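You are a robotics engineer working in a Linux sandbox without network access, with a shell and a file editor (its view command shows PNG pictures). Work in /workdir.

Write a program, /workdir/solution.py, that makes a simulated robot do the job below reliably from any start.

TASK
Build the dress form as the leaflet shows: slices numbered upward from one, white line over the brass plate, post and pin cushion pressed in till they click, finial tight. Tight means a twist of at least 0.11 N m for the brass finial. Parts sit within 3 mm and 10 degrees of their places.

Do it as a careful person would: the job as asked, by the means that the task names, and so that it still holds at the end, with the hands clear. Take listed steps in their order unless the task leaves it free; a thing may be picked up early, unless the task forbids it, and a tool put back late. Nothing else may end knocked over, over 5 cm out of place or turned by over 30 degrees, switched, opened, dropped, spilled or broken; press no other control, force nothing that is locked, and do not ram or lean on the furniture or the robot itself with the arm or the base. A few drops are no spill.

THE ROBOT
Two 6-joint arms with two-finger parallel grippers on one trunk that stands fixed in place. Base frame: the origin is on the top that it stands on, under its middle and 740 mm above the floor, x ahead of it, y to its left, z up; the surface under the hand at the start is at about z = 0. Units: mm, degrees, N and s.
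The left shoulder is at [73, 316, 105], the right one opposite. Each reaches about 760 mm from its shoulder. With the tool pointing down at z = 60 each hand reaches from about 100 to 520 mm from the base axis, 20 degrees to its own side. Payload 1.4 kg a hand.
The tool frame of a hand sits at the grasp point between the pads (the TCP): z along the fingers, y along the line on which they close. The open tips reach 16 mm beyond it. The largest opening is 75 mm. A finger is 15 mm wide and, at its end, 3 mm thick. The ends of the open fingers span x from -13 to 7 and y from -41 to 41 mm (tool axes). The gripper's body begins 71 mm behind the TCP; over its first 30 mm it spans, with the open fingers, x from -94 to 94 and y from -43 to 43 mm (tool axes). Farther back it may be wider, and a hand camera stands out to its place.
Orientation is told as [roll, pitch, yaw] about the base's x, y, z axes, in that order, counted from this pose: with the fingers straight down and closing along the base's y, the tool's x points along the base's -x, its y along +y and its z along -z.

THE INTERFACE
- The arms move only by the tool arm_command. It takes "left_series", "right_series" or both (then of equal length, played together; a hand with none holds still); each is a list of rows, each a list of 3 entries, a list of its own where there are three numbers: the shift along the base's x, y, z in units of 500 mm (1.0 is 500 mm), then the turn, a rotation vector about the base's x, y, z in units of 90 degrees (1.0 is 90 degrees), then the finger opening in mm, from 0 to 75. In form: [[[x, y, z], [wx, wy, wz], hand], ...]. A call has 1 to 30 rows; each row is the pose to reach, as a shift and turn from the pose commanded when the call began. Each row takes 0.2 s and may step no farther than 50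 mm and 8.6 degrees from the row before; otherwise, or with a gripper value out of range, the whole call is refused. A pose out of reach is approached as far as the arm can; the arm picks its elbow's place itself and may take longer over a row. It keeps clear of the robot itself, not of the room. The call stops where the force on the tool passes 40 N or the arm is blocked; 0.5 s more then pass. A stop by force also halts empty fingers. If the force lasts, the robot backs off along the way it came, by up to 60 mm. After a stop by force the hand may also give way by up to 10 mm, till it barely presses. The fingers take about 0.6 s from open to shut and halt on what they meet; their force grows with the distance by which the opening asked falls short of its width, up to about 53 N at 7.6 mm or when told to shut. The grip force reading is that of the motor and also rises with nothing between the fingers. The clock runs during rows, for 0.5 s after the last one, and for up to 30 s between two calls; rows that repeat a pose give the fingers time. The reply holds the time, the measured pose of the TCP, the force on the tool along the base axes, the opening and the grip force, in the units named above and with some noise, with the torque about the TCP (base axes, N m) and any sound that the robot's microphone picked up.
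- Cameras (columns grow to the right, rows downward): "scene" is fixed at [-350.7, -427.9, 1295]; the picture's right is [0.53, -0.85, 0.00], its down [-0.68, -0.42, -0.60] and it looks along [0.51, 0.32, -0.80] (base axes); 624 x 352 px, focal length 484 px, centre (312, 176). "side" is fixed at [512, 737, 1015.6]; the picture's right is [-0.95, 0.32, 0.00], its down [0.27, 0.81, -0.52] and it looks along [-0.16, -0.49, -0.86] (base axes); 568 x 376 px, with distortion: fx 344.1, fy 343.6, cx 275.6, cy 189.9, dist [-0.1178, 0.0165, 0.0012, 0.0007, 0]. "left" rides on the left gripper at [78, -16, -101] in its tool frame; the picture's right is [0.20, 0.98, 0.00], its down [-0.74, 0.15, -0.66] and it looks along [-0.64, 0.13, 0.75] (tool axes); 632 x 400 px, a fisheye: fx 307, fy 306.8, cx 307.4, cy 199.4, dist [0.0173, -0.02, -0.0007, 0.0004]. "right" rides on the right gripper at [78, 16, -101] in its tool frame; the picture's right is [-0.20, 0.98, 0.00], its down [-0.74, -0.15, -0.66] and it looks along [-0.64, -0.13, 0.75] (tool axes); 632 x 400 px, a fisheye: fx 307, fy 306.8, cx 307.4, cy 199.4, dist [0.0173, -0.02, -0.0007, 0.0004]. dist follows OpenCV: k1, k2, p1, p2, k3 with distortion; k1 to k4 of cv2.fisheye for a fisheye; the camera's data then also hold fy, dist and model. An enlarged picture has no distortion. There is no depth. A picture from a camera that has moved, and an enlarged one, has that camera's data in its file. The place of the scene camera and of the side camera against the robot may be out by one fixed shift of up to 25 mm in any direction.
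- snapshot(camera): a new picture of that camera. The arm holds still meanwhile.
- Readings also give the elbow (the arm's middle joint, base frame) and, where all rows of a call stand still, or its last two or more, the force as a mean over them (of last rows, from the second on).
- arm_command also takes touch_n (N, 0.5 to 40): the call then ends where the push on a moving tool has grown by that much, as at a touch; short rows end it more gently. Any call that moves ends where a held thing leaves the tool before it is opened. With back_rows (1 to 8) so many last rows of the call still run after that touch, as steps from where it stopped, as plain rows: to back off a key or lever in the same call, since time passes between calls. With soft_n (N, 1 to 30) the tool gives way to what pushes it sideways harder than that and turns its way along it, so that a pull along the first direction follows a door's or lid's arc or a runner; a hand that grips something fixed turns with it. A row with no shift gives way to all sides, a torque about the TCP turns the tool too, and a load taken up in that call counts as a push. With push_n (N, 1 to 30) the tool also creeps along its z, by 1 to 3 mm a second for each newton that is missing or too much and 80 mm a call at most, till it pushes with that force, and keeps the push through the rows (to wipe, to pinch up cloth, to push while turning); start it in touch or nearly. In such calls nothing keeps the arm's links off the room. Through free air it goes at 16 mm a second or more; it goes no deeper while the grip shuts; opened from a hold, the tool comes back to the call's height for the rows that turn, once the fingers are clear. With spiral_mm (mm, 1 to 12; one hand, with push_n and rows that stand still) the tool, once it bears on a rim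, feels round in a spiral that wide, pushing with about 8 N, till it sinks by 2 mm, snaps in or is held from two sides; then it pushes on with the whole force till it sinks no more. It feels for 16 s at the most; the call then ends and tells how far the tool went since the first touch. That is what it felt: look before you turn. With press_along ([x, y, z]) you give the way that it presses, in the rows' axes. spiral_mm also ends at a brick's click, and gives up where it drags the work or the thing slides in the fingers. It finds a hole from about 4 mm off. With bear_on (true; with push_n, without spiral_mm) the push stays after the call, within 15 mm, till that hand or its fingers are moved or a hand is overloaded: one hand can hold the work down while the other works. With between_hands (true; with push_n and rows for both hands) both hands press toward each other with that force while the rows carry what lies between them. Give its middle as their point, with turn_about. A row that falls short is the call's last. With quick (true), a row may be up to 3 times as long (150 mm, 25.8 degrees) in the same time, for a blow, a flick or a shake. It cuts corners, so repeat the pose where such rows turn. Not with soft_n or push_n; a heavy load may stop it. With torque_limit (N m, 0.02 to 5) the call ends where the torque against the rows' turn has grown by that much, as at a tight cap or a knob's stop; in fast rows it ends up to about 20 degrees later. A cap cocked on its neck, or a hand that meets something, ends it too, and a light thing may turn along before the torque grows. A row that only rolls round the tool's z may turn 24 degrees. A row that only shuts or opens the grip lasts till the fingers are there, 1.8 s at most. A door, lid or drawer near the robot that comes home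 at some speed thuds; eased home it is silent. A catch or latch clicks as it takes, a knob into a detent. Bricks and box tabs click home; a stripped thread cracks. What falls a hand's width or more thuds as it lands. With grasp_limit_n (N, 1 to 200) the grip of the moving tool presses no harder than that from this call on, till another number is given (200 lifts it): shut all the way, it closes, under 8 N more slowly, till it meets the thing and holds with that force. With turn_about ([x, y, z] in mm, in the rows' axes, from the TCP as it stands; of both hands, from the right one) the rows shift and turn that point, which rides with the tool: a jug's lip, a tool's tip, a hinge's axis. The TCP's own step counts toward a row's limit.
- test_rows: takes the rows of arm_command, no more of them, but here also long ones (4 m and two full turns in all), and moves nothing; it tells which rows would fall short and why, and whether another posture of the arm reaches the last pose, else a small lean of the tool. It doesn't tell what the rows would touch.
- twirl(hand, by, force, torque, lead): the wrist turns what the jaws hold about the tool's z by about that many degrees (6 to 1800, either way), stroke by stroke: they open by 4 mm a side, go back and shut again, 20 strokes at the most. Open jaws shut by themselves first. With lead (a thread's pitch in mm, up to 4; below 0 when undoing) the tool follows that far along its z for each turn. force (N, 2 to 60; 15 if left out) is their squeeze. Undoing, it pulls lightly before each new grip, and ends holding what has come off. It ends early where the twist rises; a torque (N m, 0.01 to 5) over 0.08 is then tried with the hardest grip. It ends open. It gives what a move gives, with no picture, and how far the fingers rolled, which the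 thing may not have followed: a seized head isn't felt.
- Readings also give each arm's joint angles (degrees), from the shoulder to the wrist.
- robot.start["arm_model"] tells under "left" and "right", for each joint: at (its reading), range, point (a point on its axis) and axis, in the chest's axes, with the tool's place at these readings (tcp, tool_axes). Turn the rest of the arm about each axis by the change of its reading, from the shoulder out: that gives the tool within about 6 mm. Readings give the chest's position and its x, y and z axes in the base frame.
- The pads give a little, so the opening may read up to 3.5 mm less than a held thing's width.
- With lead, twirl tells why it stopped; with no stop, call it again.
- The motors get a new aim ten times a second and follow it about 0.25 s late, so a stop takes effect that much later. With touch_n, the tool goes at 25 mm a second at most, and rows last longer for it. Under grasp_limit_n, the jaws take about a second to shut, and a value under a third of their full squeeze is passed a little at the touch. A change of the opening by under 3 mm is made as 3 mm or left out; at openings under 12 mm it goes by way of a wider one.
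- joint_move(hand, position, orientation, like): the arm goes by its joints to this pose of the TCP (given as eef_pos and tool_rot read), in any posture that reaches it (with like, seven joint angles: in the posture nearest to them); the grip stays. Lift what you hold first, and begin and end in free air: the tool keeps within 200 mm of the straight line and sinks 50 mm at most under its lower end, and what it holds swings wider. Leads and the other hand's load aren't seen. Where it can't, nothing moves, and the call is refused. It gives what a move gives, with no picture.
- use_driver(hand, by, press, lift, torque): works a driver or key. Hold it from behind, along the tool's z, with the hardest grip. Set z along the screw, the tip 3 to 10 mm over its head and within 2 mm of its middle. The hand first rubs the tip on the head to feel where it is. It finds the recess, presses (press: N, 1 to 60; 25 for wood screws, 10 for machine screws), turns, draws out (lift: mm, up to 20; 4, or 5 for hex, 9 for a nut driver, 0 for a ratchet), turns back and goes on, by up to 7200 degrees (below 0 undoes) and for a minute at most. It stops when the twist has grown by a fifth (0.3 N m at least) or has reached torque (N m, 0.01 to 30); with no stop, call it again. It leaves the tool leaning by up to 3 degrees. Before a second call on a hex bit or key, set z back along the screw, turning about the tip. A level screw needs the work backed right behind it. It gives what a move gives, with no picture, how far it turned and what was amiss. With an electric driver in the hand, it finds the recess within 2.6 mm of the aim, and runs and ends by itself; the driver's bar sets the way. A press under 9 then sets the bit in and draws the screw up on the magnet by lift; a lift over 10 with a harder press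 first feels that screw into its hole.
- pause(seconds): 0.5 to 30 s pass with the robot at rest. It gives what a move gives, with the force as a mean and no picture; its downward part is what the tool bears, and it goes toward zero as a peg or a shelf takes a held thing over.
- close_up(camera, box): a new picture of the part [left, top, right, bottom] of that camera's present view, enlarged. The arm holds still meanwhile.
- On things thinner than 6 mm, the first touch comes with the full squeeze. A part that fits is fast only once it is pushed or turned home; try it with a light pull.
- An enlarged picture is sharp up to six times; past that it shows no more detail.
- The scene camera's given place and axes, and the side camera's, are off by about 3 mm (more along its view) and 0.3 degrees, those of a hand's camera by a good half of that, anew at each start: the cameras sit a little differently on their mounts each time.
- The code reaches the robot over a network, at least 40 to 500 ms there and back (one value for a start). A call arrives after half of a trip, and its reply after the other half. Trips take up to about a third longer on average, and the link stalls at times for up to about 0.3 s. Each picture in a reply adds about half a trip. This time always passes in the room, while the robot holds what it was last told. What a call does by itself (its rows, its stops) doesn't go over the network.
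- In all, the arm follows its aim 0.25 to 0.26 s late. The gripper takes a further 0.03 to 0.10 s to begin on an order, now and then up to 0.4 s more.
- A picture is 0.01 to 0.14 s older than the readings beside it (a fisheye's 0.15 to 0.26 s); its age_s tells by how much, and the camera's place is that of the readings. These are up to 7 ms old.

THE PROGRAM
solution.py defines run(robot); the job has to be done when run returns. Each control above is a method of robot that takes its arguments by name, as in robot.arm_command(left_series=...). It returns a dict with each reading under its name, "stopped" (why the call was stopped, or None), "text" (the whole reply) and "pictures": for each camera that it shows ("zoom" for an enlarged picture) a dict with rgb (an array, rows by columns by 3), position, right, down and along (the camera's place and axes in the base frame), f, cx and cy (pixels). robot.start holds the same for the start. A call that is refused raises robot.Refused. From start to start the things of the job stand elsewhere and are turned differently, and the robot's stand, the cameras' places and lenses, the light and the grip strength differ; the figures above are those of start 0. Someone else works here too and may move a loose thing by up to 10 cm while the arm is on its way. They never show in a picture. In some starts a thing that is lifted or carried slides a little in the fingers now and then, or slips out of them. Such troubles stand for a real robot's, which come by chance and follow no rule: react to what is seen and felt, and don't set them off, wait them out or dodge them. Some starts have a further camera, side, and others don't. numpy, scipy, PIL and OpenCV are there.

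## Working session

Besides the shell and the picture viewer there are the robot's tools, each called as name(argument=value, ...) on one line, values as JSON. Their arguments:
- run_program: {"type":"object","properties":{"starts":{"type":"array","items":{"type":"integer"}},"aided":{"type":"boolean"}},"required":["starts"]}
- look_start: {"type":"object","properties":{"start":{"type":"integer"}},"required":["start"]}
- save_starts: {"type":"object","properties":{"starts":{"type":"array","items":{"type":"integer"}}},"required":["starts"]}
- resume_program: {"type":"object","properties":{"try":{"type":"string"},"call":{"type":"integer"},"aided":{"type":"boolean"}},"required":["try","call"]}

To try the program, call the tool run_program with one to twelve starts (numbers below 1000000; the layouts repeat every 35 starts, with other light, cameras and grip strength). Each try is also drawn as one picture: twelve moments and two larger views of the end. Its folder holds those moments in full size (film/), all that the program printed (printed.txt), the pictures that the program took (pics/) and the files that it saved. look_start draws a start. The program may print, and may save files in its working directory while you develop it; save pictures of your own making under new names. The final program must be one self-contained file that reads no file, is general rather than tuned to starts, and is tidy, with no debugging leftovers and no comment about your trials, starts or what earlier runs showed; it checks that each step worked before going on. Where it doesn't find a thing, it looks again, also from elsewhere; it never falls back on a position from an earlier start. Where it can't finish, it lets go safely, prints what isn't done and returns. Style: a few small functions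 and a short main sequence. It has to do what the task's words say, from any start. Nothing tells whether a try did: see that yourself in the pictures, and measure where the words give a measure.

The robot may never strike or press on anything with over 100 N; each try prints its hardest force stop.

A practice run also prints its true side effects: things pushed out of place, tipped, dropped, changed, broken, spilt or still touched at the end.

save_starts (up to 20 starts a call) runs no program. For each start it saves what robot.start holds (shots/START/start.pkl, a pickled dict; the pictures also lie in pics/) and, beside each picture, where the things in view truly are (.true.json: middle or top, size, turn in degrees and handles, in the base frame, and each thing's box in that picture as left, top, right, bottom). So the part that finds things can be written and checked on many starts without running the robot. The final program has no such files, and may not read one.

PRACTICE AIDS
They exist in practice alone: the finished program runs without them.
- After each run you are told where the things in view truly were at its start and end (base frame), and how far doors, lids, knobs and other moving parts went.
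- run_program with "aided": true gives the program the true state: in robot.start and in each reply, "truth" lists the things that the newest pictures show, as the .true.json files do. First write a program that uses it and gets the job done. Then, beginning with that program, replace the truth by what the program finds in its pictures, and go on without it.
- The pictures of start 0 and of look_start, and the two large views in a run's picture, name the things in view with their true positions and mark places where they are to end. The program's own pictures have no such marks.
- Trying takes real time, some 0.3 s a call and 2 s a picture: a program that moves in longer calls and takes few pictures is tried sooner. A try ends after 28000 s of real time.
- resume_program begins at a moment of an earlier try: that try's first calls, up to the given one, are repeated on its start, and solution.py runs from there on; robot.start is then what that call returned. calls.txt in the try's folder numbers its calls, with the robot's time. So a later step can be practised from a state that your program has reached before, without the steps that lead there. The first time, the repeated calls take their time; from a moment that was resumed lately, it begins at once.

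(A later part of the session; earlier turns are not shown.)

```bash
cd /workdir && cat src/c_arm.py src/g_bench.py
```

```text
# ---------------------------------------------------------------- one arm

OFFSET, SAG, MOUNT_TURN, MOUNT_SHIFT, FOOT_SHIFT = slice(0, 6), 6, slice(7, 10), slice(10, 13), slice(13, 16)
ERROR_SPREAD = np.array([1.5, 1.5, 1.5, 4, 4, 4, 0.3, 0.2, 0.2, 0.2, 1.5, 1.5, 2.0, 6, 4, 4])


class Arm:
    """One arm: its readings, its calibration and its elementary moves.

    Poses going in and out are true poses; the calibration turns them into readings and back.
    """

    def __init__(self, robot, name):
        self.robot, self.name, self.reply = robot, name, robot.start
        self.foot = np.array([*robot.start["arm_model"][name]["point"][0][:2], 0.0])
        self.side = np.sign(self.foot[1])
        self.errors, self.stand = np.zeros(len(ERROR_SPREAD)), frame()
        self.aim, self.lead, self.gap, self.load, self.held = self.joints, np.zeros(6), 75.0, None, None
        self.fisheye = Picture(robot.start["pictures"][name], name, None, None, self.gap)
        self.given_mount = self.fisheye.mount = inv(self.reading) @ self.fisheye.read_pose
        self.sounds = ""

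    def value(self, key):
        return np.array(self.reply[f"{self.name}_{key}"], float)

    @property
    def reading(self):
        axes = Rotation.from_euler("xyz", self.value("tool_rot"), degrees=True).as_matrix()
        return frame(axes @ DOWN, self.value("eef_pos"))

    @property
    def clicked(self):
        """Tells if something has been heard to click home and not to pop out again."""
        return bool(re.search("snap|click", self.sounds.split("pop")[-1]))

    def read_joints(self, reading):
        return solve_joints(reading, self.foot)

    @property
    def joints(self):
        yaw, lift, _, bend, pitch, swing, spin = self.value("joint angles")
        q = self.read_joints(self.reading)
        told = np.array([-self.side * yaw, lift, bend, pitch, self.side * (swing - 90), self.side * spin])
        return q if np.abs(q - told).max() < 1 else told

    def slack(self, q, errors=None):
        """True joint angles less the read ones."""
        errors = self.errors if errors is None else errors
        reach = np.sin(np.radians(q[..., 1])) + 0.6 * np.sin(np.radians(q[..., 1] + q[..., 2] - FOREARM_BEND))
        return errors[OFFSET] + errors[SAG] * reach[..., None] * np.eye(6)[1]

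    def true_pose(self, q, errors=None):
        errors = self.errors if errors is None else errors
        return self.stand @ links(q + self.slack(q, errors), self.foot + errors[FOOT_SHIFT])[-1]

    def mount(self, errors=None):
        errors = self.errors if errors is None else errors
        return self.given_mount @ frame(rot(errors[MOUNT_TURN]), errors[MOUNT_SHIFT])

    @property
    def pose(self):
        return self.true_pose(self.joints)

    def joints_for(self, pose, margin=2.0):
        """Joint readings at which the tool truly has this pose; nan where there are none."""
        q = solve_joints(inv(self.stand) @ pose, self.foot + self.errors[FOOT_SHIFT])
        q = q - self.slack(q)
        inside = leeway(q).min(-1) > margin
        return np.where(inside[..., None], q, np.nan)

    def reaches(self, poses, margin=2.0):
        return bool(np.isfinite(self.joints_for(np.asarray(poses), margin)).all())

    def play(self, joints, rest=0, **options):
        """Commands a series of joint readings, as far as there are any. Returns why it was stopped, or None.

        Each joint is told to go a little farther, by as much as its friction holds it back.
        """
        within = np.logical_and.accumulate(np.isfinite(joints).all(1))
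        series = [self.aim + self.lead]
        for q in joints[within]:
            self.aim, self.lead = q, np.clip(self.lead + 4 * (q - self.aim), -JOINT_LAG, JOINT_LAG)
            series.append(self.aim + self.lead)
        stopped = self.command(links(series + series[-1:] * rest, self.foot)[-1], **options)
        self.feel_load()
        return stopped or (None if within.all() else "out of reach")

    def feel_load(self):
        if self.load and (self.value("finger_gap") < 3 or "left the tool" in str(self.reply["stopped"])):
            part, self.load = self.load, None
            part.lose(self.pose[:3, 3])
            raise Failed(f"the {part.name} slipped out of the fingers")

    def command(self, readings, **options):
        """Moves the tool from the first of these poses through the others."""
        readings = [readings[0]] + [pose for a, b in zip(readings, readings[1:]) for pose in between(a, b, 48, 8.3)]
        while len(readings) > 1:
            origin, size = readings[0], 1
            while size < min(30, len(readings) - 1) and apart(readings[size + 1], origin)[1] < 150:
                size += 1
            rows = [[((pose[:3, 3] - origin[:3, 3]) / 500).tolist(),
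                     (rotvec(pose @ inv(origin)) / 90).tolist(), float(self.gap)] for pose in readings[1:size + 1]]
            self.reply = self.robot.arm_command(**{f"{self.name}_series": rows}, **options)
            self.sounds += " ".join(line for line in self.reply["text"].splitlines() if line.startswith("heard"))
            if self.reply["stopped"]:
                self.aim, self.lead = self.joints, np.zeros(6)
                return self.reply["stopped"]
            if short := re.search(r"out of reach.*?row (\d+)", self.reply["text"]):
                reached = self.read_joints(readings[int(short[1]) - 1])
                self.aim = reached - self.lead if np.isfinite(reached).all() else self.joints
                return "out of reach"
            readings = readings[size:]
        return None

    @property
    def goal(self):
        """The true pose that was last commanded."""
        return self.true_pose(self.aim)

    def reckon(self):
        """Counts further moves from where the arm is, not from where it was told to be."""
        self.aim = self.joints

    def follow(self, poses, rest=0, **options):
        return self.play(self.joints_for(np.array(poses), margin=-1), rest, **options)

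    def line(self, pose, step=15.0, rest=0, **options):
        """Moves straight to a pose."""
        return self.follow(between(self.goal, pose, step), rest, **options)

    def settle(self, pose, within=0.7, tries=6):
        """Comes to rest at a nearby pose in free air; the last bit is made up by halves, as the joints jitter."""
        for _ in range(tries):
            distance, angle = apart(self.pose, pose)
            if distance < within and angle < within:
                break
            self.reckon()
            if distance < 3.5 and self.reaches(pose, -1):
                self.aim = (self.aim + self.joints_for(pose, -1)) / 2
            self.line(pose, rest=1)
        self.reckon()

    def grip(self, gap, force=200):
        self.gap = min(gap, 75)
        self.play(self.aim[None], rest=1, grasp_limit_n=force)
        return float(self.value("finger_gap"))

    def pressing(self, origin, force):
        """Where to send the soft joints from a posture so that the tool pushes down with a force and nothing else."""
        slopes = (links(origin + 0.01 * np.eye(6), self.foot)[-1][:, 2, 3] - links(origin, self.foot)[-1][2, 3]) / 0.01
        return origin - force * slopes * np.degrees(1e-3) / JOINT_STIFFNESS

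    def press(self, origin, force):
        return self.play(joint_steps(self.aim, self.pressing(origin, force), 1.0), rest=1)

    def place_camera(self, picture):
        read = links(picture.joints, self.foot)[-1]
        picture.pose = self.true_pose(picture.joints) @ self.mount() @ inv(read @ self.given_mount) @ picture.read_pose
        picture.mount = inv(self.true_pose(picture.joints)) @ picture.pose
        return picture

    def picture(self, data):
        return self.place_camera(Picture(data, self.name, self.joints, None, float(self.value("finger_gap"))))

    def snapshot(self):
        return self.picture(self.robot.snapshot(camera=self.name)["pictures"][self.name])

    def close_up(self, point, radius):
        """An enlarged picture of what lies within a radius of a point."""
        local = apply(inv(self.pose @ self.mount()), point)
        height, width = self.fisheye.rgb.shape[:2]
        half = np.clip(self.fisheye.focal[0] * radius / norm(local), 53, 150)
        u, v = np.clip(self.fisheye.pixels(local), half, [width - half, height - half])
        corners = [int(u - half), int(v - half), int(u + half), int(v + half)]
        return self.picture(self.robot.close_up(camera=self.name, box=corners)["pictures"]["zoom"])

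    def hand_solids(self, gap):
        """The hand's convex pieces, in the tool frame."""
        camera = apply(self.mount(), box((-12, 12), (-12, 12), (-24, 0)))
        stalk = np.array([box((-20, -10), (-5, 5), (-140, -130))[0], (camera[:, :, 0] + camera.mean((0, 1, 2))) / 2])
        return finger_solids(gap) + [PALM, MOTOR, camera, stalk]

    def hand_points(self, gap):
        """Points on the hand, in the tool frame."""
        return np.concatenate([filled(solid, 15 if solid is MOTOR else 9) for solid in self.hand_solids(gap)])

    def body(self, q, hand):
        """Points on the arm and on the hand for rows of joint readings, and how near the hand comes to its own arm."""
        shoulder, elbow, end, _, pose = self.stand @ links(q + self.slack(q), self.foot + self.errors[FOOT_SHIFT])
        hand = apply(pose, hand)
        beside = apply(inv(shoulder), hand)
        beside[..., 2] -= np.clip(beside[..., 2], 0, UPPER_ARM)
        post = hand - self.foot - UP * np.clip(hand[..., 2:], 0, SHOULDER[2])
        points = [apply(shoulder, UPPER_POINTS), apply(elbow, FORE_POINTS), apply(end, WRIST_POINTS), hand]
        return np.concatenate(points, -2), np.minimum(norm(beside), norm(post)).min(-1)

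    def points_at(self, q):
        return self.body(q[None], self.hand_points(75.0))[0][0]

    @property
    def points(self):
        return self.points_at(self.joints)

    @property
    def hulls(self):
        return [apply(self.pose, filled(solid, 20)) for solid in self.hand_solids(float(self.value("finger_gap")))]


UPPER_POINTS = filled(box((-32, 32), (-32, 32), (90, 300)), 22)
FORE_POINTS = filled(box((-55, 45), (-32, 32), (0, 280)), 22)
WRIST_POINTS = filled(box((-30, 85), (-32, 32), (-105, 0)), 22)


# ---------------------------------------------------------------- free space

class Ground:
    """Heights of everything on the table, on a grid; the arms keep above it."""

    CELL, CORNER, SHAPE = 2.0, np.array([-120.0, -900.0]), (480, 1050)
    PLACES = np.moveaxis(np.indices(SHAPE), 0, -1) * CELL + CORNER

    def __init__(self, heights=None):
        self.heights = np.zeros(self.SHAPE, np.float32) if heights is None else heights.astype(np.float32)

    @classmethod
    def cells(cls, points):
        index = np.rint((np.asarray(points)[..., :2] - cls.CORNER) / cls.CELL).astype(int)
        return np.clip(index[..., 0], 0, cls.SHAPE[0] - 1), np.clip(index[..., 1], 0, cls.SHAPE[1] - 1)

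    @classmethod
    def distances(cls, mask):
        """The distance from the nearest cell of a mask, in the place of heights."""
        return cls(cv2.distanceTransform((~mask).astype(np.uint8), cv2.DIST_L2, 5) * cls.CELL)

    def at(self, points):
        return self.heights[self.cells(points)]

    def with_solid(self, points):
        """The ground with the outline of these points raised to the highest of them."""
        heights, mask = self.heights.copy(), np.zeros(self.SHAPE, np.uint8)
        cv2.fillConvexPoly(mask, cv2.convexHull(np.stack(self.cells(points)[::-1], -1).astype(np.int32)), 1)
        heights[mask > 0] = np.maximum(heights[mask > 0], np.max(np.asarray(points)[:, 2]))
        return Ground(heights)

    def with_points(self, points, radius):
        heights = np.zeros(self.SHAPE, np.float32)
        np.maximum.at(heights, self.cells(points), points[:, 2])
        return Ground(np.maximum(self.heights, Ground(heights).grown(radius).heights))

    def grown(self, radius, how=cv2.MORPH_DILATE):
        size = 2 * int(round(radius / self.CELL)) + 1
        return Ground(cv2.morphologyEx(self.heights, how, cv2.getStructuringElement(cv2.MORPH_ELLIPSE, (size, size))))

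    def opened(self, radius):
        return self.grown(radius, cv2.MORPH_OPEN)

    @property
    def surface(self):
        return np.dstack([self.PLACES, self.heights])


class Room:
    """Tells how far an arm stays from the floor it may graze and from the things it has to avoid."""

    MARGINS = np.array([1.5, 4, 8, 14, 22])

    def __init__(self, arm, floor, things):
        self.arm, self.floor = arm, floor
        grown = np.array([things.grown(margin).heights for margin in self.MARGINS])
        self.tops = np.where(grown > 0, grown + self.MARGINS[:, None, None], -99).astype(np.float32)

    def margins(self, q, hand):
        """Room above the floor and around things, for rows of joint readings; negative where there is none."""
        points, nearness = self.arm.body(q, hand)
        rows, columns = Ground.cells(points)
        free = (points[..., 2] > self.tops[:, rows, columns]).all(-1) & (nearness > 59)
        return (points[..., 2] - self.floor.heights[rows, columns]).min(-1), np.where(free.T, self.MARGINS, -1).max(-1)

    def margin(self, poses, gap, spare=2.0):
        """Room around things for poses of the hand; negative where a pose is barred."""
        q = self.arm.joints_for(np.reshape(poses, (-1, 4, 4)), spare)
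        result, hand = np.full(len(q), -1.0), self.arm.hand_points(gap)
        inside = np.flatnonzero(np.isfinite(q[:, 0]))
        for part in np.split(inside, range(100, len(inside), 100)) if len(inside) else []:
            above, around = self.margins(q[part], hand)
            result[part] = np.where(above > -3, around, -1)
        return result.reshape(np.shape(poses)[:-2])


def joint_steps(a, b, size):
    count = int(np.max(np.abs(b - a) * [1.5, 1.3, 1.2, 0.8, 0.7, 0.6]) / size) + 1
    return a + (b - a) * np.arange(1, count + 1)[:, None] / count


def find_path(start, goal, is_free, rng):
    """Waypoints in joint space between two free postures, by two trees that grow together; or None."""
    def passes(a, b):
        return is_free(joint_steps(a, b, 2.0)).all()

    low = np.minimum(np.minimum(start, goal) - 10, [start[0] - 20, -70, 50, 20, -30, -60])
    high = np.maximum(np.maximum(start, goal) + 10, [start[0] + 20, 30, 150, 84, 30, 60])
    low, high = np.maximum(low, JOINT_LOW + 3), np.minimum(high, JOINT_HIGH - 3)
    trees = [[[start]], [[goal]]]
    path = [start, goal] if passes(start, goal) else None
    for turn in range(1500):
        if path:
            break
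        grow, meet = trees[turn % 2], trees[1 - turn % 2]
        wish = rng.uniform(low, high)
        branch = min(grow, key=lambda way: norm(way[-1] - wish))
        step = branch[-1] + (wish - branch[-1]) * min(1, rng.uniform(10, 60) / norm(wish - branch[-1]))
        if passes(branch[-1], step):
            grow.append(branch + [step])
            other = min(meet, key=lambda way: norm(way[-1] - step))
            if passes(step, other[-1]):
                path = (grow[-1] + other[::-1])[::-1 if turn % 2 else 1]
    for _ in range(30 if path and len(path) > 2 else 0):
        fine = [start] + [q for a, b in zip(path, path[1:]) for q in joint_steps(a, b, 12.0)]
        i, j = sorted(rng.choice(len(fine), 2, replace=False))
        if passes(fine[i], fine[j]):
            path = fine[:i + 1] + fine[j:]
    return path


def row_steps(path, foot):
    """Cuts a joint path into evenly long rows that the arm accepts."""
    fine = np.concatenate([path[:1]] + [joint_steps(a, b, 0.4) for a, b in zip(path, path[1:])])
    poses = links(fine, foot)[-1]
    distance, angle = apart(poses[1:], poses[:-1])
    progress = np.concatenate([[0], np.cumsum(np.maximum(distance / 36, angle / 6.8))])
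    count = int(progress[-1]) + 1
    marks = np.concatenate([[0.4], np.arange(1, count), [count - 0.4, count]]) * progress[-1] / count
    return fine[np.minimum(np.searchsorted(progress, marks), len(fine) - 1)]


def travel(room, goal):
    """Moves the room's arm, with what it holds, through free air to a pose."""
    arm = room.arm
    ends = np.array([arm.joints, arm.joints_for(goal)])
    hand, places = arm.hand_points(max(arm.gap, float(arm.value("finger_gap")))), arm.true_pose(ends)
    hand = np.concatenate([hand, apply(arm.held, arm.load.solid)]) if arm.load else hand

    def clearance(q):
        above, around = room.margins(q, hand)
        return np.minimum(above / 2, around)

    at_ends = clearance(ends)
    if at_ends[1] < 0:
        raise Blocked(f"no room for the {arm.name} arm")

    def is_free(q):
        distance, angle = apart(arm.true_pose(q)[:, None], places)
        needed = (at_ends - [slack, 3] + (distance + 2 * angle) / 6).min(1)
        return clearance(q) >= np.minimum(needed, most)

    for most, slack in ((22, 3), (8, 3), (4, 8), (4, 20)):
        path = find_path(*ends, is_free, np.random.default_rng(0))
        if path:
            arm.reckon()
            stopped = arm.play(row_steps(np.array(path), arm.foot), rest=2)
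            if not stopped:
                return
            if stopped != "out of reach":
                raise Failed(f"the {arm.name} arm was stopped on its way: {stopped}")
            arm.line(shifted(arm.pose, 30 * UP), rest=1)
            break
    raise Blocked(f"no free way for the {arm.name} arm")


# ---------------------------------------------------------------- the table

class Bench:
    """What is known of the table: its floor, what stands on it for good, the kit and the arms."""

    def __init__(self, robot):
        self.arms = [Arm(robot, "left"), Arm(robot, "right")]
        self.base, self.parts = base_plate(), kit()
        self.cushion, self.post, self.finial = self.parts[0], self.parts[1], self.parts[-1]
        self.centre = self.wood = self.sheet = None
        self.pictures, self.rng = [], np.random.default_rng(0)
        self.discord = np.zeros(3)    # from where the watching arm sees the form to where the building arm does
        self.floor = Ground()
        self.fixed = Ground(40 + 2 * np.maximum(0, Ground.PLACES[..., 0] - 480))

    @property
    def mishaps(self):
        return Failed, self.arms[0].robot.Refused

    def other(self, arm):
        return self.arms[arm is self.arms[0]]

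    def nearest(self, point):
        return min(self.arms, key=lambda arm: norm(point - arm.foot))

    @property
    def builder(self):
        return self.nearest(self.base.pose[:3, 3])

    def footing(self):
        """The floor with the base's plate."""
        return self.floor if self.base.pose is None else self.floor.with_solid(self.base.points)

    def stand(self):
        """Heights of the robot's own stand and of the fixed things."""
        ground = self.fixed.with_points(np.array([[0, 0, 900.0]]), 38).with_points(np.array([[0, 0, 130.0]]), 62)
        for arm in self.arms:
            ground = ground.with_points(np.array([arm.foot + UP * 110]), 40)
            ground = ground.with_solid(arm.foot + box((-56, 56), (-119, 119), (0, 54)).reshape(-1, 3))
        return ground

    def things(self, *without):
        """The same with the base and the parts that are not in a hand."""
        ground = self.stand()
        if self.base.pose is not None and self.base not in without:
            ground = ground.with_solid(apply(self.base.pose, box((-16, 16), (-16, 16), (0, SOCKET)).reshape(-1, 3)))
        for part in self.parts:
            if part.last_pose is not None and part not in without and all(part is not arm.load for arm in self.arms):
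                ground = ground.with_solid(part.points)
        return ground

    def room(self, arm, *without, alone=False, built=False):
        """The free space for an arm; alone leaves the other arm out, built counts the finished form in."""
        other, ground = self.other(arm), self.things(*without)
        if built:
            ground = ground.with_solid(oval(POST + 20, 42) + self.base.pose[:3, 3])
        if not alone:
            ground = ground.with_points(other.points, 16)
        return Room(arm, self.footing(), ground)

    def move(self, arm, pose, berth=0.0):
        """Takes an arm to a pose; the other one makes way where it has to, or would be nearer than the berth."""
        other = self.other(arm)
        if not arm.reaches(pose):
            raise Failed(f"a pose is out of the {arm.name} arm's reach")
        distance = norm(arm.points_at(arm.joints_for(pose))[::7, None] - other.points[::7]).min()
        if distance < berth or self.room(arm).margin(pose, 75.0) < self.room(arm, alone=True).margin(pose, 75.0):
            self.park(other, pose)
        try:
            travel(self.room(arm), pose)
        except Blocked:
            self.park(other, pose)
            travel(self.room(arm), pose)

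    def park(self, arm, others_goal=None):
        """Folds an arm back, toward its own side as far as there is room, and clear of where the other one is to go."""
        azimuths, other = arm.side * np.array([15, 0, -15, 30, -30, 50, 70, 90]), self.other(arm)
        poses = np.array([tool(arm.foot + 150 * toward(azimuth) + UP * 190, azimuth, 25) for azimuth in azimuths])
        room = self.room(arm, alone=True).margin(poses, arm.gap)
        if others_goal is not None:
            needed = Ground().with_points(other.points_at(other.joints_for(others_goal)), 16).heights > 0
            room = np.minimum(room, [Ground.distances(needed).at(arm.points_at(q)).min() / 1.5 for q in arm.joints_for(poses)])
        if apart(arm.pose, poses[room.argmax()])[0] > 15:
            travel(self.room(arm), poses[room.argmax()])

    def set_base(self, pose):
        self.base.pose = pose
        for part in self.parts:
            if part.mounted:
                part.pose = pose @ part.seat
```

```bash
cd /workdir && cat src/h_ufind.py src/h_view.py; cat mont.py; ls runs/048_start55/pics | tail -5; cat runs/048_start55/pics/$(ls runs/048_start55/pics | grep json | tail -1)
```

```text
# ---------------------------------------------------------------- finding the kit

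def isolation(image, radius, but):
    """How much each cell differs from those at a radius from it, in all but so many of twelve directions."""
    centre = cv2.GaussianBlur(image, None, radius / 5 / Ground.CELL)
    around = np.rint(toward(np.arange(0.0, 360, 30))[:, :2] * radius / Ground.CELL).astype(int)
    return np.nan_to_num(np.sort([norm(centre - np.roll(centre, offset, (0, 1))) for offset in around], 0)[but])


def grounded(part, pose, floor):
    """A pose raised or lowered till the part touches the floor."""
    points = apply(pose, part.solid)
    return shifted(pose, UP * np.max(floor.at(points) - points[:, 2]))


def postures(part, middle, floor, rest, yaws):
    """Ways in which a part may rest with its middle over a point; on a step in the floor it may also lean."""
    around = toward(np.arange(0.0, 360, 15))
    uphill = floor.at(middle + np.array([0.5, 1])[:, None, None] * part.radius * around).sum(0) @ around
    leans = np.arange(0, np.degrees(np.arctan2(BOARD, 0.6 * part.radius)), 8) if norm(uphill) > 1 else [0]
    turns = [rot(angle * unit(np.cross(uphill, UP))) @ rot(UP * yaw) @ rot([0, rest, 0]) for angle in leans for yaw in yaws]
    poses = [grounded(part, frame(turn, middle) @ frame(at=-UP * part.height / 2), floor) for turn in turns]
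    return poses + [shifted(pose, -BOARD * UP) for pose in poses[:len(yaws)] if len(leans) > 1]


def print_match(part, pose, pictures):
    """How well a slice's number matches what the pictures show in the place of its label."""
    middle, half = label_of(part.number)
    dots = np.pad(np.unpackbits(np.frombuffer(bytes.fromhex(NUMERALS[part.number - 1]), np.uint8)).reshape(16, 16), 1)
    grid = middle + np.pad(np.moveaxis(np.indices((24, 24)), 0, -1) - 11.5, ((0, 0), (0, 0), (0, 1))) * half / 10
    matches = []
    for picture in pictures:
        grain = norm(apply(pose, middle) - picture.eye) / picture.focal[0]
        seen = picture.colours(picture.project(apply(pose, grid))).mean(2)
        ink = cv2.GaussianBlur(dots.astype(np.float32), None, 0.3 + 0.7 * grain)
        matches.append(cv2.matchTemplate(seen, -ink, cv2.TM_CCOEFF_NORMED).max())
    return float(np.mean(matches))


def unlike(bench, part, angle, tone, weights=1):
    """How far a tone is from that of a part which leans by an angle; about 1 is usual."""
    tints = np.linspace(part.tints[0], part.tints[-1 if angle > 60 else 0], 3)
    return norm(weights * (tone - bench.wood - tints) / (np.array([0.22, 0.12, 0.17]) + 0.15 * np.abs(tints))).min()


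def merit(bench, part, fit, pictures):
    """How plainly a fit shows that very part, by its edges and its blank underside, its number or its colour."""
    if part.number and lean(fit.pose) > 90:
        face = apply(fit.pose, np.multiply.outer([0.5, 0.65, 0.8], part.solid * [1, 1, 0]).reshape(-1, 3))
        shades = [picture.colours(picture.project(face), picture.smoothed(1))[:, 2].std() for picture in pictures]
        return fit.score - 2 * max(0, min(shades) - 0.1)
    if part.number:
        return fit.score + print_match(part, fit.pose, pictures) - 0.75
    if not part.tints:
        return fit.score
    points = apply(fit.pose, 0.8 * part.solid + 0.1 * part.height * UP)
    tone = np.median([tones(picture.colours(picture.project(points), picture.smoothed(1))) for picture in pictures], (0, 1))
    return fit.score - 0.15 * max(0, unlike(bench, part, lean(fit.pose), tone) - 1.2) - 0.06 * (45 < lean(fit.pose) < 135)


class Search:
    """Looks for things around a point, in pictures taken from several sides."""

    ENOUGH = 0.42

    def __init__(self, bench, pictures, centre, reach):
        hiding = [bench.sheet] + [part.points for part in bench.parts if part.mounted]
        self.bench, self.pictures = bench, [picture.without(hiding) for picture in pictures]
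        self.found = {part: 1.0 for part in bench.parts if part.pose is not None}
        (top, bottom), (left, right) = Ground.cells(centre + np.outer([-1, 1], [reach, reach, 0]))
        area = Ground().surface[max(top, 40):min(bottom, 430), left:right]
        self.places, self.open = [area + height * UP for height in (12, 20, 29)], bench.stand().at(area) < 1
        strayed = any(part.pose is None and part.tried for part in bench.parts)
        self.barred = Ground(bench.stand().grown(7).heights > 22 * strayed)
        self.layers = [overhead(self.pictures, places) for places in self.places]
        self.brightness = [np.nan_to_num(layer[..., 0], nan=bench.wood[0]) for layer in self.layers]

    def fit(self, thing, poses, spread, count=4):
        """The best fit of a thing near any of some poses: its merit, the thing and its pose."""
        middles = [flat(apply(pose, UP * thing.height / 2), heading(pose[:3, 2])) for pose in poses]
        views = best_views(self.pictures, middles[0][:3, 3], count)
        if len(views) < 2:
            return -1.0, thing, poses[0]
        guesses = [Guess(thing, pose, views, spread, middle) for pose, middle in zip(poses, middles)]
        fit = locate(*guesses, tries=2 + len(poses) // 12, step=1.5)
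        return merit(self.bench, thing, fit, views), thing, fit.pose

    def pattern(self, images, pattern, turns, count):
        return pattern_places(images, self.places, pattern, turns, count, self.open)

    def supports(self, thing):
        """The slices on which a round part may have landed."""
        return [part for part in self.found if part.number and not part.mounted and thing.tints and thing.tried]

    def taken(self, thing, point):
        """Tells if what shows at a point is a fixed thing, the brass plate or a part that is known."""
        base = self.bench.base.pose
        if self.barred.at(point) > 0 or base is not None and inside(apply(inv(base), point), (-60, -24), (-37, 37)):
            return True
        return any(norm((part.points - point)[:, :2]).min() < 6 or norm((part.middle - point)[:2]) < 0.55 * part.radius
                   for part in self.found if part.radius < 60 and part not in self.supports(thing))

    def accept(self, fits):
        """Gives things their poses, the plainest first and one to a place."""
        for value, thing, pose in sorted(fits, key=lambda fit: -fit[0]):
            middle = apply(pose, UP * thing.height / 2)
            if value > 0.2 and thing not in self.found and (thing.radius > 60 or not self.taken(thing, middle)):
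                if value > self.ENOUGH + 0.04 * sum(norm(middle - place) < 15 for place in thing.missed):
                    thing.pose, self.found[thing] = pose, value
                else:
                    thing.hints.append((value, middle * [1, 1, 0], min(thing.radius + 45, 150)))

    def base(self):
        brass = self.pattern([self.layers[0][..., 2]], [(1, (-9, 9), (-28, 28)), (-1, (-18, 18), (-37, 37))], range(0, 180, 4), 4)
        poses = [pose @ flat((0, 0, PLATE - pose[2, 3]), turn) @ flat((42, 0, 0)) for pose in brass for turn in (0, 180)]
        return [self.fit(self.bench.base, [pose], (3, 3, 1, 0.2, 0.2, 3), 6) for pose in poses]

    def post(self):
        post, fits = self.bench.post, []
        for places, image in zip(self.places, self.brightness):
            bar = [(1, (-125, 125), (-4, 4)), (-1, (-125, 125), (-14, 14))]
            for middle in pattern_places([ndimage.white_tophat(image, 9).clip(0, 0.2)], [places], bar, range(0, 180, 2), 2, self.open):
                poses = [middle @ frame(rot(UP * turn) @ rot([0, 90, 0]), -5 * UP) @ frame(at=-UP * 126) for turn in (0, 180)]
                fits += [self.fit(post, [pose], (5, 2.5, 1.5, 1, 1, 1), 6) for pose in poses]
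        return fits

    def slices(self, parts):
        marks = [(-1, (-5, 5), (-5, 5)), (0.7, (7, 18), (-2.5, 2.5)), (0.7, (-8, 8), (-25, -12)), (-0.4, (-16, 16), (-12, 14))]
        images = [(image - ndimage.median_filter(image, 15)).clip(-0.2, 0.2) for image in self.brightness[:2]]
        floor, fits = self.bench.footing(), []
        for pose in self.pattern(images, marks, range(0, 360, 10), 22):
            value, _, pose = self.fit(MARKS, postures(MARKS, pose[:3, 3], floor, 0, [heading(pose[:3, 0])]), (3, 3, 3, 3, 3, 5))
            if value > 0.25:
                views = best_views(self.pictures, pose[:3, 3], 3)
                for part in sorted(parts, key=lambda part: -print_match(part, pose, views))[:3]:
                    fits.append(self.fit(part, [pose], (1, 1, 1.5, 3, 3, 3)))
        return fits

    def spots(self):
        """Places where something stands out from the floor, with its tone there; the plainest first."""
        spots = []
        for places, layer in zip(self.places, self.layers):
            strength = np.maximum(isolation(layer, 11, 1), isolation(layer, 28, 1)) * self.open
            peaks = (strength == ndimage.maximum_filter(strength, 13)) & (strength > 0.15)
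            spots += zip(strength[peaks], places[peaks], cv2.medianBlur(cv2.medianBlur(layer, 5), 5)[peaks])
        return [spot[1:] for spot in sorted(spots, key=lambda spot: -spot[0])]

    def anywhere(self, part, spots, rests):
        """Fits of a part, resting in any of some ways, at the spots that may be it."""
        floor, tried, fits = self.bench.footing(), [], []
        for support in self.supports(part):
            floor = floor.with_solid(support.points)
        for point, tone in spots:
            angles = [rest for rest in rests if part.number or unlike(self.bench, part, rest, tone, np.array([0, 1, 1])) < 1.8]
            if angles and len(tried) < 20 and not self.taken(part, point) and all(norm(point - other) > 10 for other in tried):
                tried.append(point)
                for rest in angles:
                    yaws = range(0, 360, 15) if part.number or rest % 180 else [0]
                    fits.append(self.fit(part, postures(part, point, floor, rest, yaws), (7, 7, 1, 3, 3, 4 if len(yaws) > 1 else 0.1), 3))
        return fits

    def take_stock(self):
        """Finds what it can of the things whose poses are unknown."""
        parts = [part for part in self.bench.parts if part.pose is None]
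        if self.bench.base.pose is None:
            self.accept(self.base())
        if self.bench.post in parts:
            self.accept(self.post())
        if any(part.number for part in parts):
            self.accept(self.slices([part for part in parts if part.number]))
        spots = self.spots()
        self.accept([fit for part in parts if part.tints for fit in self.anywhere(part, spots, [0])])
        for part in parts:
            if self.found.get(part, 0) < self.ENOUGH + 0.1 and (part.number and part not in self.found or len(part.rests) > 1):
                known = [(self.found.pop(part), part, part.pose)] if part in self.found else []
                rests = [rest for rest in part.rests[1:] or (0, 180) if rest <= 90 or part.tried]
                self.accept(known + self.anywhere(part, spots, rests))


# ---------------------------------------------------------------- looking

def viewpoint(bench, arm, points, dislike):
    """Brings an arm's camera to where it sees some points; dislike rates the way from their middle to the eye."""
    point, body = np.mean(points, 0), bench.other(arm).points
    ways = np.array(list(itertools.product(range(0, 360, 12), range(-10, 51, 10), (170, 220, 280, 350, 430), (22, 38, 52))), float)
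    ahead = arm.mount()[:3, 3] + ways[:, 2:3] * rot(-ways[:, 3:] * [0, 1, 0])[..., 2]
    poses = frame(rot(ways[:, :1] * UP) @ rot(-ways[:, 1:2] * [0, 1, 0]) @ DOWN, point) @ frame(at=-ahead)
    poses = np.concatenate([arm.pose[None], poses[np.isfinite(arm.joints_for(poses)[:, 0])]])
    cameras = poses @ arm.mount()
    sights, distances = unit(cameras[:, :3, 3] - point), norm(cameras[:, :3, 3] - point)
    lines = point + (cameras[:, None, :3, 3] - point) * np.linspace(0.1, 1, 30)[:, None]
    hidden = (bench.stand().at(lines) > lines[..., 2] + 8).any(1) | (unit(body[norm(body - point) > 60][::3] - point) @ sights.T > np.cos(0.2)).any(0)
    unseen = 1 - arm.fisheye.shows(arm.fisheye.pixels(apply(inv(cameras), np.array(points)))).mean(1)
    costs = dislike(sights, distances) + 5 * hidden + 10 * unseen + strain(arm, poses) + 0.6 * (np.arange(len(poses)) > 0)
    room = Room(arm, Ground(bench.footing().heights + 45), bench.things().with_points(body, 25))
    for best in np.array_split(np.argsort(costs), 10):
        best = best[room.margin(poses[best], 75.0) >= 14]
        if len(best):
            if arm.gap < 75:
                arm.grip(75)
            if best[0]:
                bench.move(arm, poses[best[0]])
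            return
    raise Blocked(f"no place for the {arm.name} camera")


def around(point, radius):
    """A point and six others beside, over and under it."""
    return point + radius * np.concatenate([np.zeros((1, 3)), np.eye(3), -np.eye(3)])


def free_arm(bench, point):
    """The arm nearest to a point, with the other one out of its way."""
    arm = bench.nearest(point)
    bench.park(bench.other(arm))
    return arm


def look_around(bench, point, reach):
    """Searches the table around a point in enlarged pictures from four sides."""
    arm, pictures = free_arm(bench, point), []

    def dislike(sights, distances):
        alike = sum(np.exp(-norm(sights - unit(picture.eye - point)) / 0.3) for picture in pictures)
        return np.abs(distances - 330) / 100 + 4 * (1 - sights[:, 2]) + 5 * alike + bench.rng.uniform(0, 0.3, len(sights))

    for _ in range(4):
        with contextlib.suppress(Blocked):
            viewpoint(bench, arm, around(point, reach / 2) * [1, 1, 0], dislike)
            pictures.append(arm.close_up(point + 10 * UP, reach))
            pictures[-1].play = 2.0
            trace("around", pictures[-1], part="base")
    if len(pictures) > 1:
        Search(bench, pictures, point, reach).take_stock()
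    trace("found", point.round(), views=len(pictures), unknown=[part.name for part in bench.parts if part.pose is None])


def seek(bench, thing):
    """Finds a thing whose pose is unknown: where it may be, and else all over the table."""
    start, visited = thing.hints[0][1] if thing.hints else bench.centre, []
    tiles = [bench.centre + (x, y, 0) for x in (-230, -30, 170) for y in range(-500, 501, 200)]
    thing.hints += [(0.27 - norm(tile - start) / 20000, tile, 150) for tile in tiles]
    while thing.pose is None and thing.hints and len(visited) < 40:
        _, point, reach = thing.hints.pop(np.argmax([hint[0] for hint in thing.hints]))
        if all(norm(point - other) > reach / 3 or far > reach for other, far in visited):
            visited.append((point, reach))
            look_around(bench, point, reach)
    if thing.pose is None:
        raise Missing(f"the {thing.name} is nowhere to be seen")
    thing.hints = []


def fit_post(post, pose, pictures):
    """The best fit of the lying post along the line of a pose, and how well its threaded tip is met."""
    tip = Thing("tip", post.shape[post.shape[:, 2] > SHOULDER_AT + 3], post.solid)
    middle = flat(post.middle, heading(pose[:3, 2]))
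    fits = [locate(Guess(post, pose @ frame(at=UP * by), pictures, (3, 3, 3, 1, 1, 1), middle)) for by in range(-30, 31, 10)]
    tips = [locate(Guess(tip, fit.pose, pictures, (1, 1, 1, 0.1, 0.1, 0.1), frame(at=apply(fit.pose, UP * POST)))) for fit in fits]
    return max(zip(fits, tips), key=lambda pair: 3 * pair[0].score + pair[1].score)


def examine_post(bench):
    """Measures the lying post by its two ends; where it has been laid out high, it has two rests under it."""
    post = bench.post
    arm, ends = free_arm(bench, post.middle), apply(post.pose, np.outer([5, POST - 5], UP))
    viewpoint(bench, arm, np.concatenate([around(end, 25) for end in ends]), lambda sights, distances: distances / 200 + 4 * (1 - sights[:, 2]))
    pictures = [arm.close_up(end, 50) for end in ends]
    both_ways = [fit_post(post, turned(post.pose, UP * turn, apply(post.pose, UP * SHOULDER_AT / 2)), pictures) for turn in (0, 180)]
    (_, wrong), (fit, tip) = sorted(both_ways, key=lambda pair: pair[1].score)
    trace("ends", pictures[0], part="post", pose=fit.pose, score=fit.score, was=post.pose, side=pictures[1])
    trace("tip", np.round(np.multiply([tip.score, wrong.score], 100)))
    if fit.score < 0.42 or tip.score < max(0.3, wrong.score + 0.1):
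        post.miss()
        raise Failed("the post is not where it was")
    post.pose = fit.pose
    for place in apply(post.pose, np.outer([50, 208], UP)):
        if place[2] - bench.floor.at(place) > 12 and not post.tried:
            rest = box((-7, 7), (-14, 14), (-6, -5)).reshape(-1, 3)
            bench.fixed = bench.fixed.with_solid(apply(flat(place, heading(post.pose[:3, 2])), rest))


def tour(bench, views, middle=None):
    """Pictures from those views that have room and, if its middle is known, are over the work."""
    pictures = []
    for arm in bench.arms:
        for pose in view_poses(arm, views):
            if bench.room(arm, alone=True).margin(pose, arm.gap) > 0 and (middle is None or abs(pose[1, 3] - middle) < 520):
                bench.move(arm, pose)
                pictures.append(arm.snapshot())
        bench.park(arm)
    return pictures


def survey(bench):
    """Calibrates the arms, maps the table and finds the kit."""
    pictures = bench.pictures + tour(bench, INNER_VIEWS + bench.rng.normal(0, 3 * bool(bench.pictures), (1, 6)))
    bench.pictures = pictures
    points = calibrate(bench.arms, pictures)
    leaflet = points[(points[:, 2] > 50) & (points[:, 0] > 480)]
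    pictures += tour(bench, OUTER_VIEWS, np.median(leaflet[:, 1]) if len(leaflet) else 0)
    map_table(bench, pictures, calibrate(bench.arms, pictures))
    search = Search(bench, pictures, bench.centre, 560)
    search.take_stock()
    trace("stock", np.median(leaflet[:, 1]), **{thing.name: (round(value, 2), thing.middle.round(), round(lean(thing.pose))) for thing, value in search.found.items()})
    lying = [apply(part.pose, np.zeros(3)) for part in search.found if part.number and lean(part.pose) < 4]
    if len(lying) > 6:
        residue = np.array(lying) - bench.floor.at(np.array(lying))[:, None] * UP
        trace("residue", residue[:, 2].round(1))
        level(bench, pictures, residue[np.abs(residue[:, 2] - np.median(residue[:, 2])) < 4])
import sys, cv2, numpy as np
def mont(files,out,cols=2,scale=1.0):
    ims=[cv2.imread(f) if isinstance(f,str) else f for f in files]
    ims=[cv2.resize(i,None,fx=scale,fy=scale,interpolation=cv2.INTER_CUBIC if scale>1 else cv2.INTER_AREA) if scale!=1 else i for i in ims]
    h=max(i.shape[0] for i in ims); w=max(i.shape[1] for i in ims)
    rows=(len(ims)+cols-1)//cols
    M=np.zeros((rows*h,cols*w,3),np.uint8)
    for k,i in enumerate(ims):
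        M[k//cols*h:k//cols*h+i.shape[0],k%cols*w:k%cols*w+i.shape[1]]=i
    cv2.imwrite(out,M)
if __name__=='__main__':
    mont(sys.argv[4:],sys.argv[1],int(sys.argv[2]),float(sys.argv[3]))
631_zoom.png
633_zoom.json
633_zoom.png
635_zoom.json
635_zoom.png
{"position": [-10.1, 761.0, 104.1], "right": [-0.8678, 0.4925, -0.0655], "down": [0.0268, 0.1781, 0.9836], "along": [0.4961, 0.8519, -0.1678], "f": 896.5, "cx": 457.6, "cy": 376.7, "age_s": 0.214}
```

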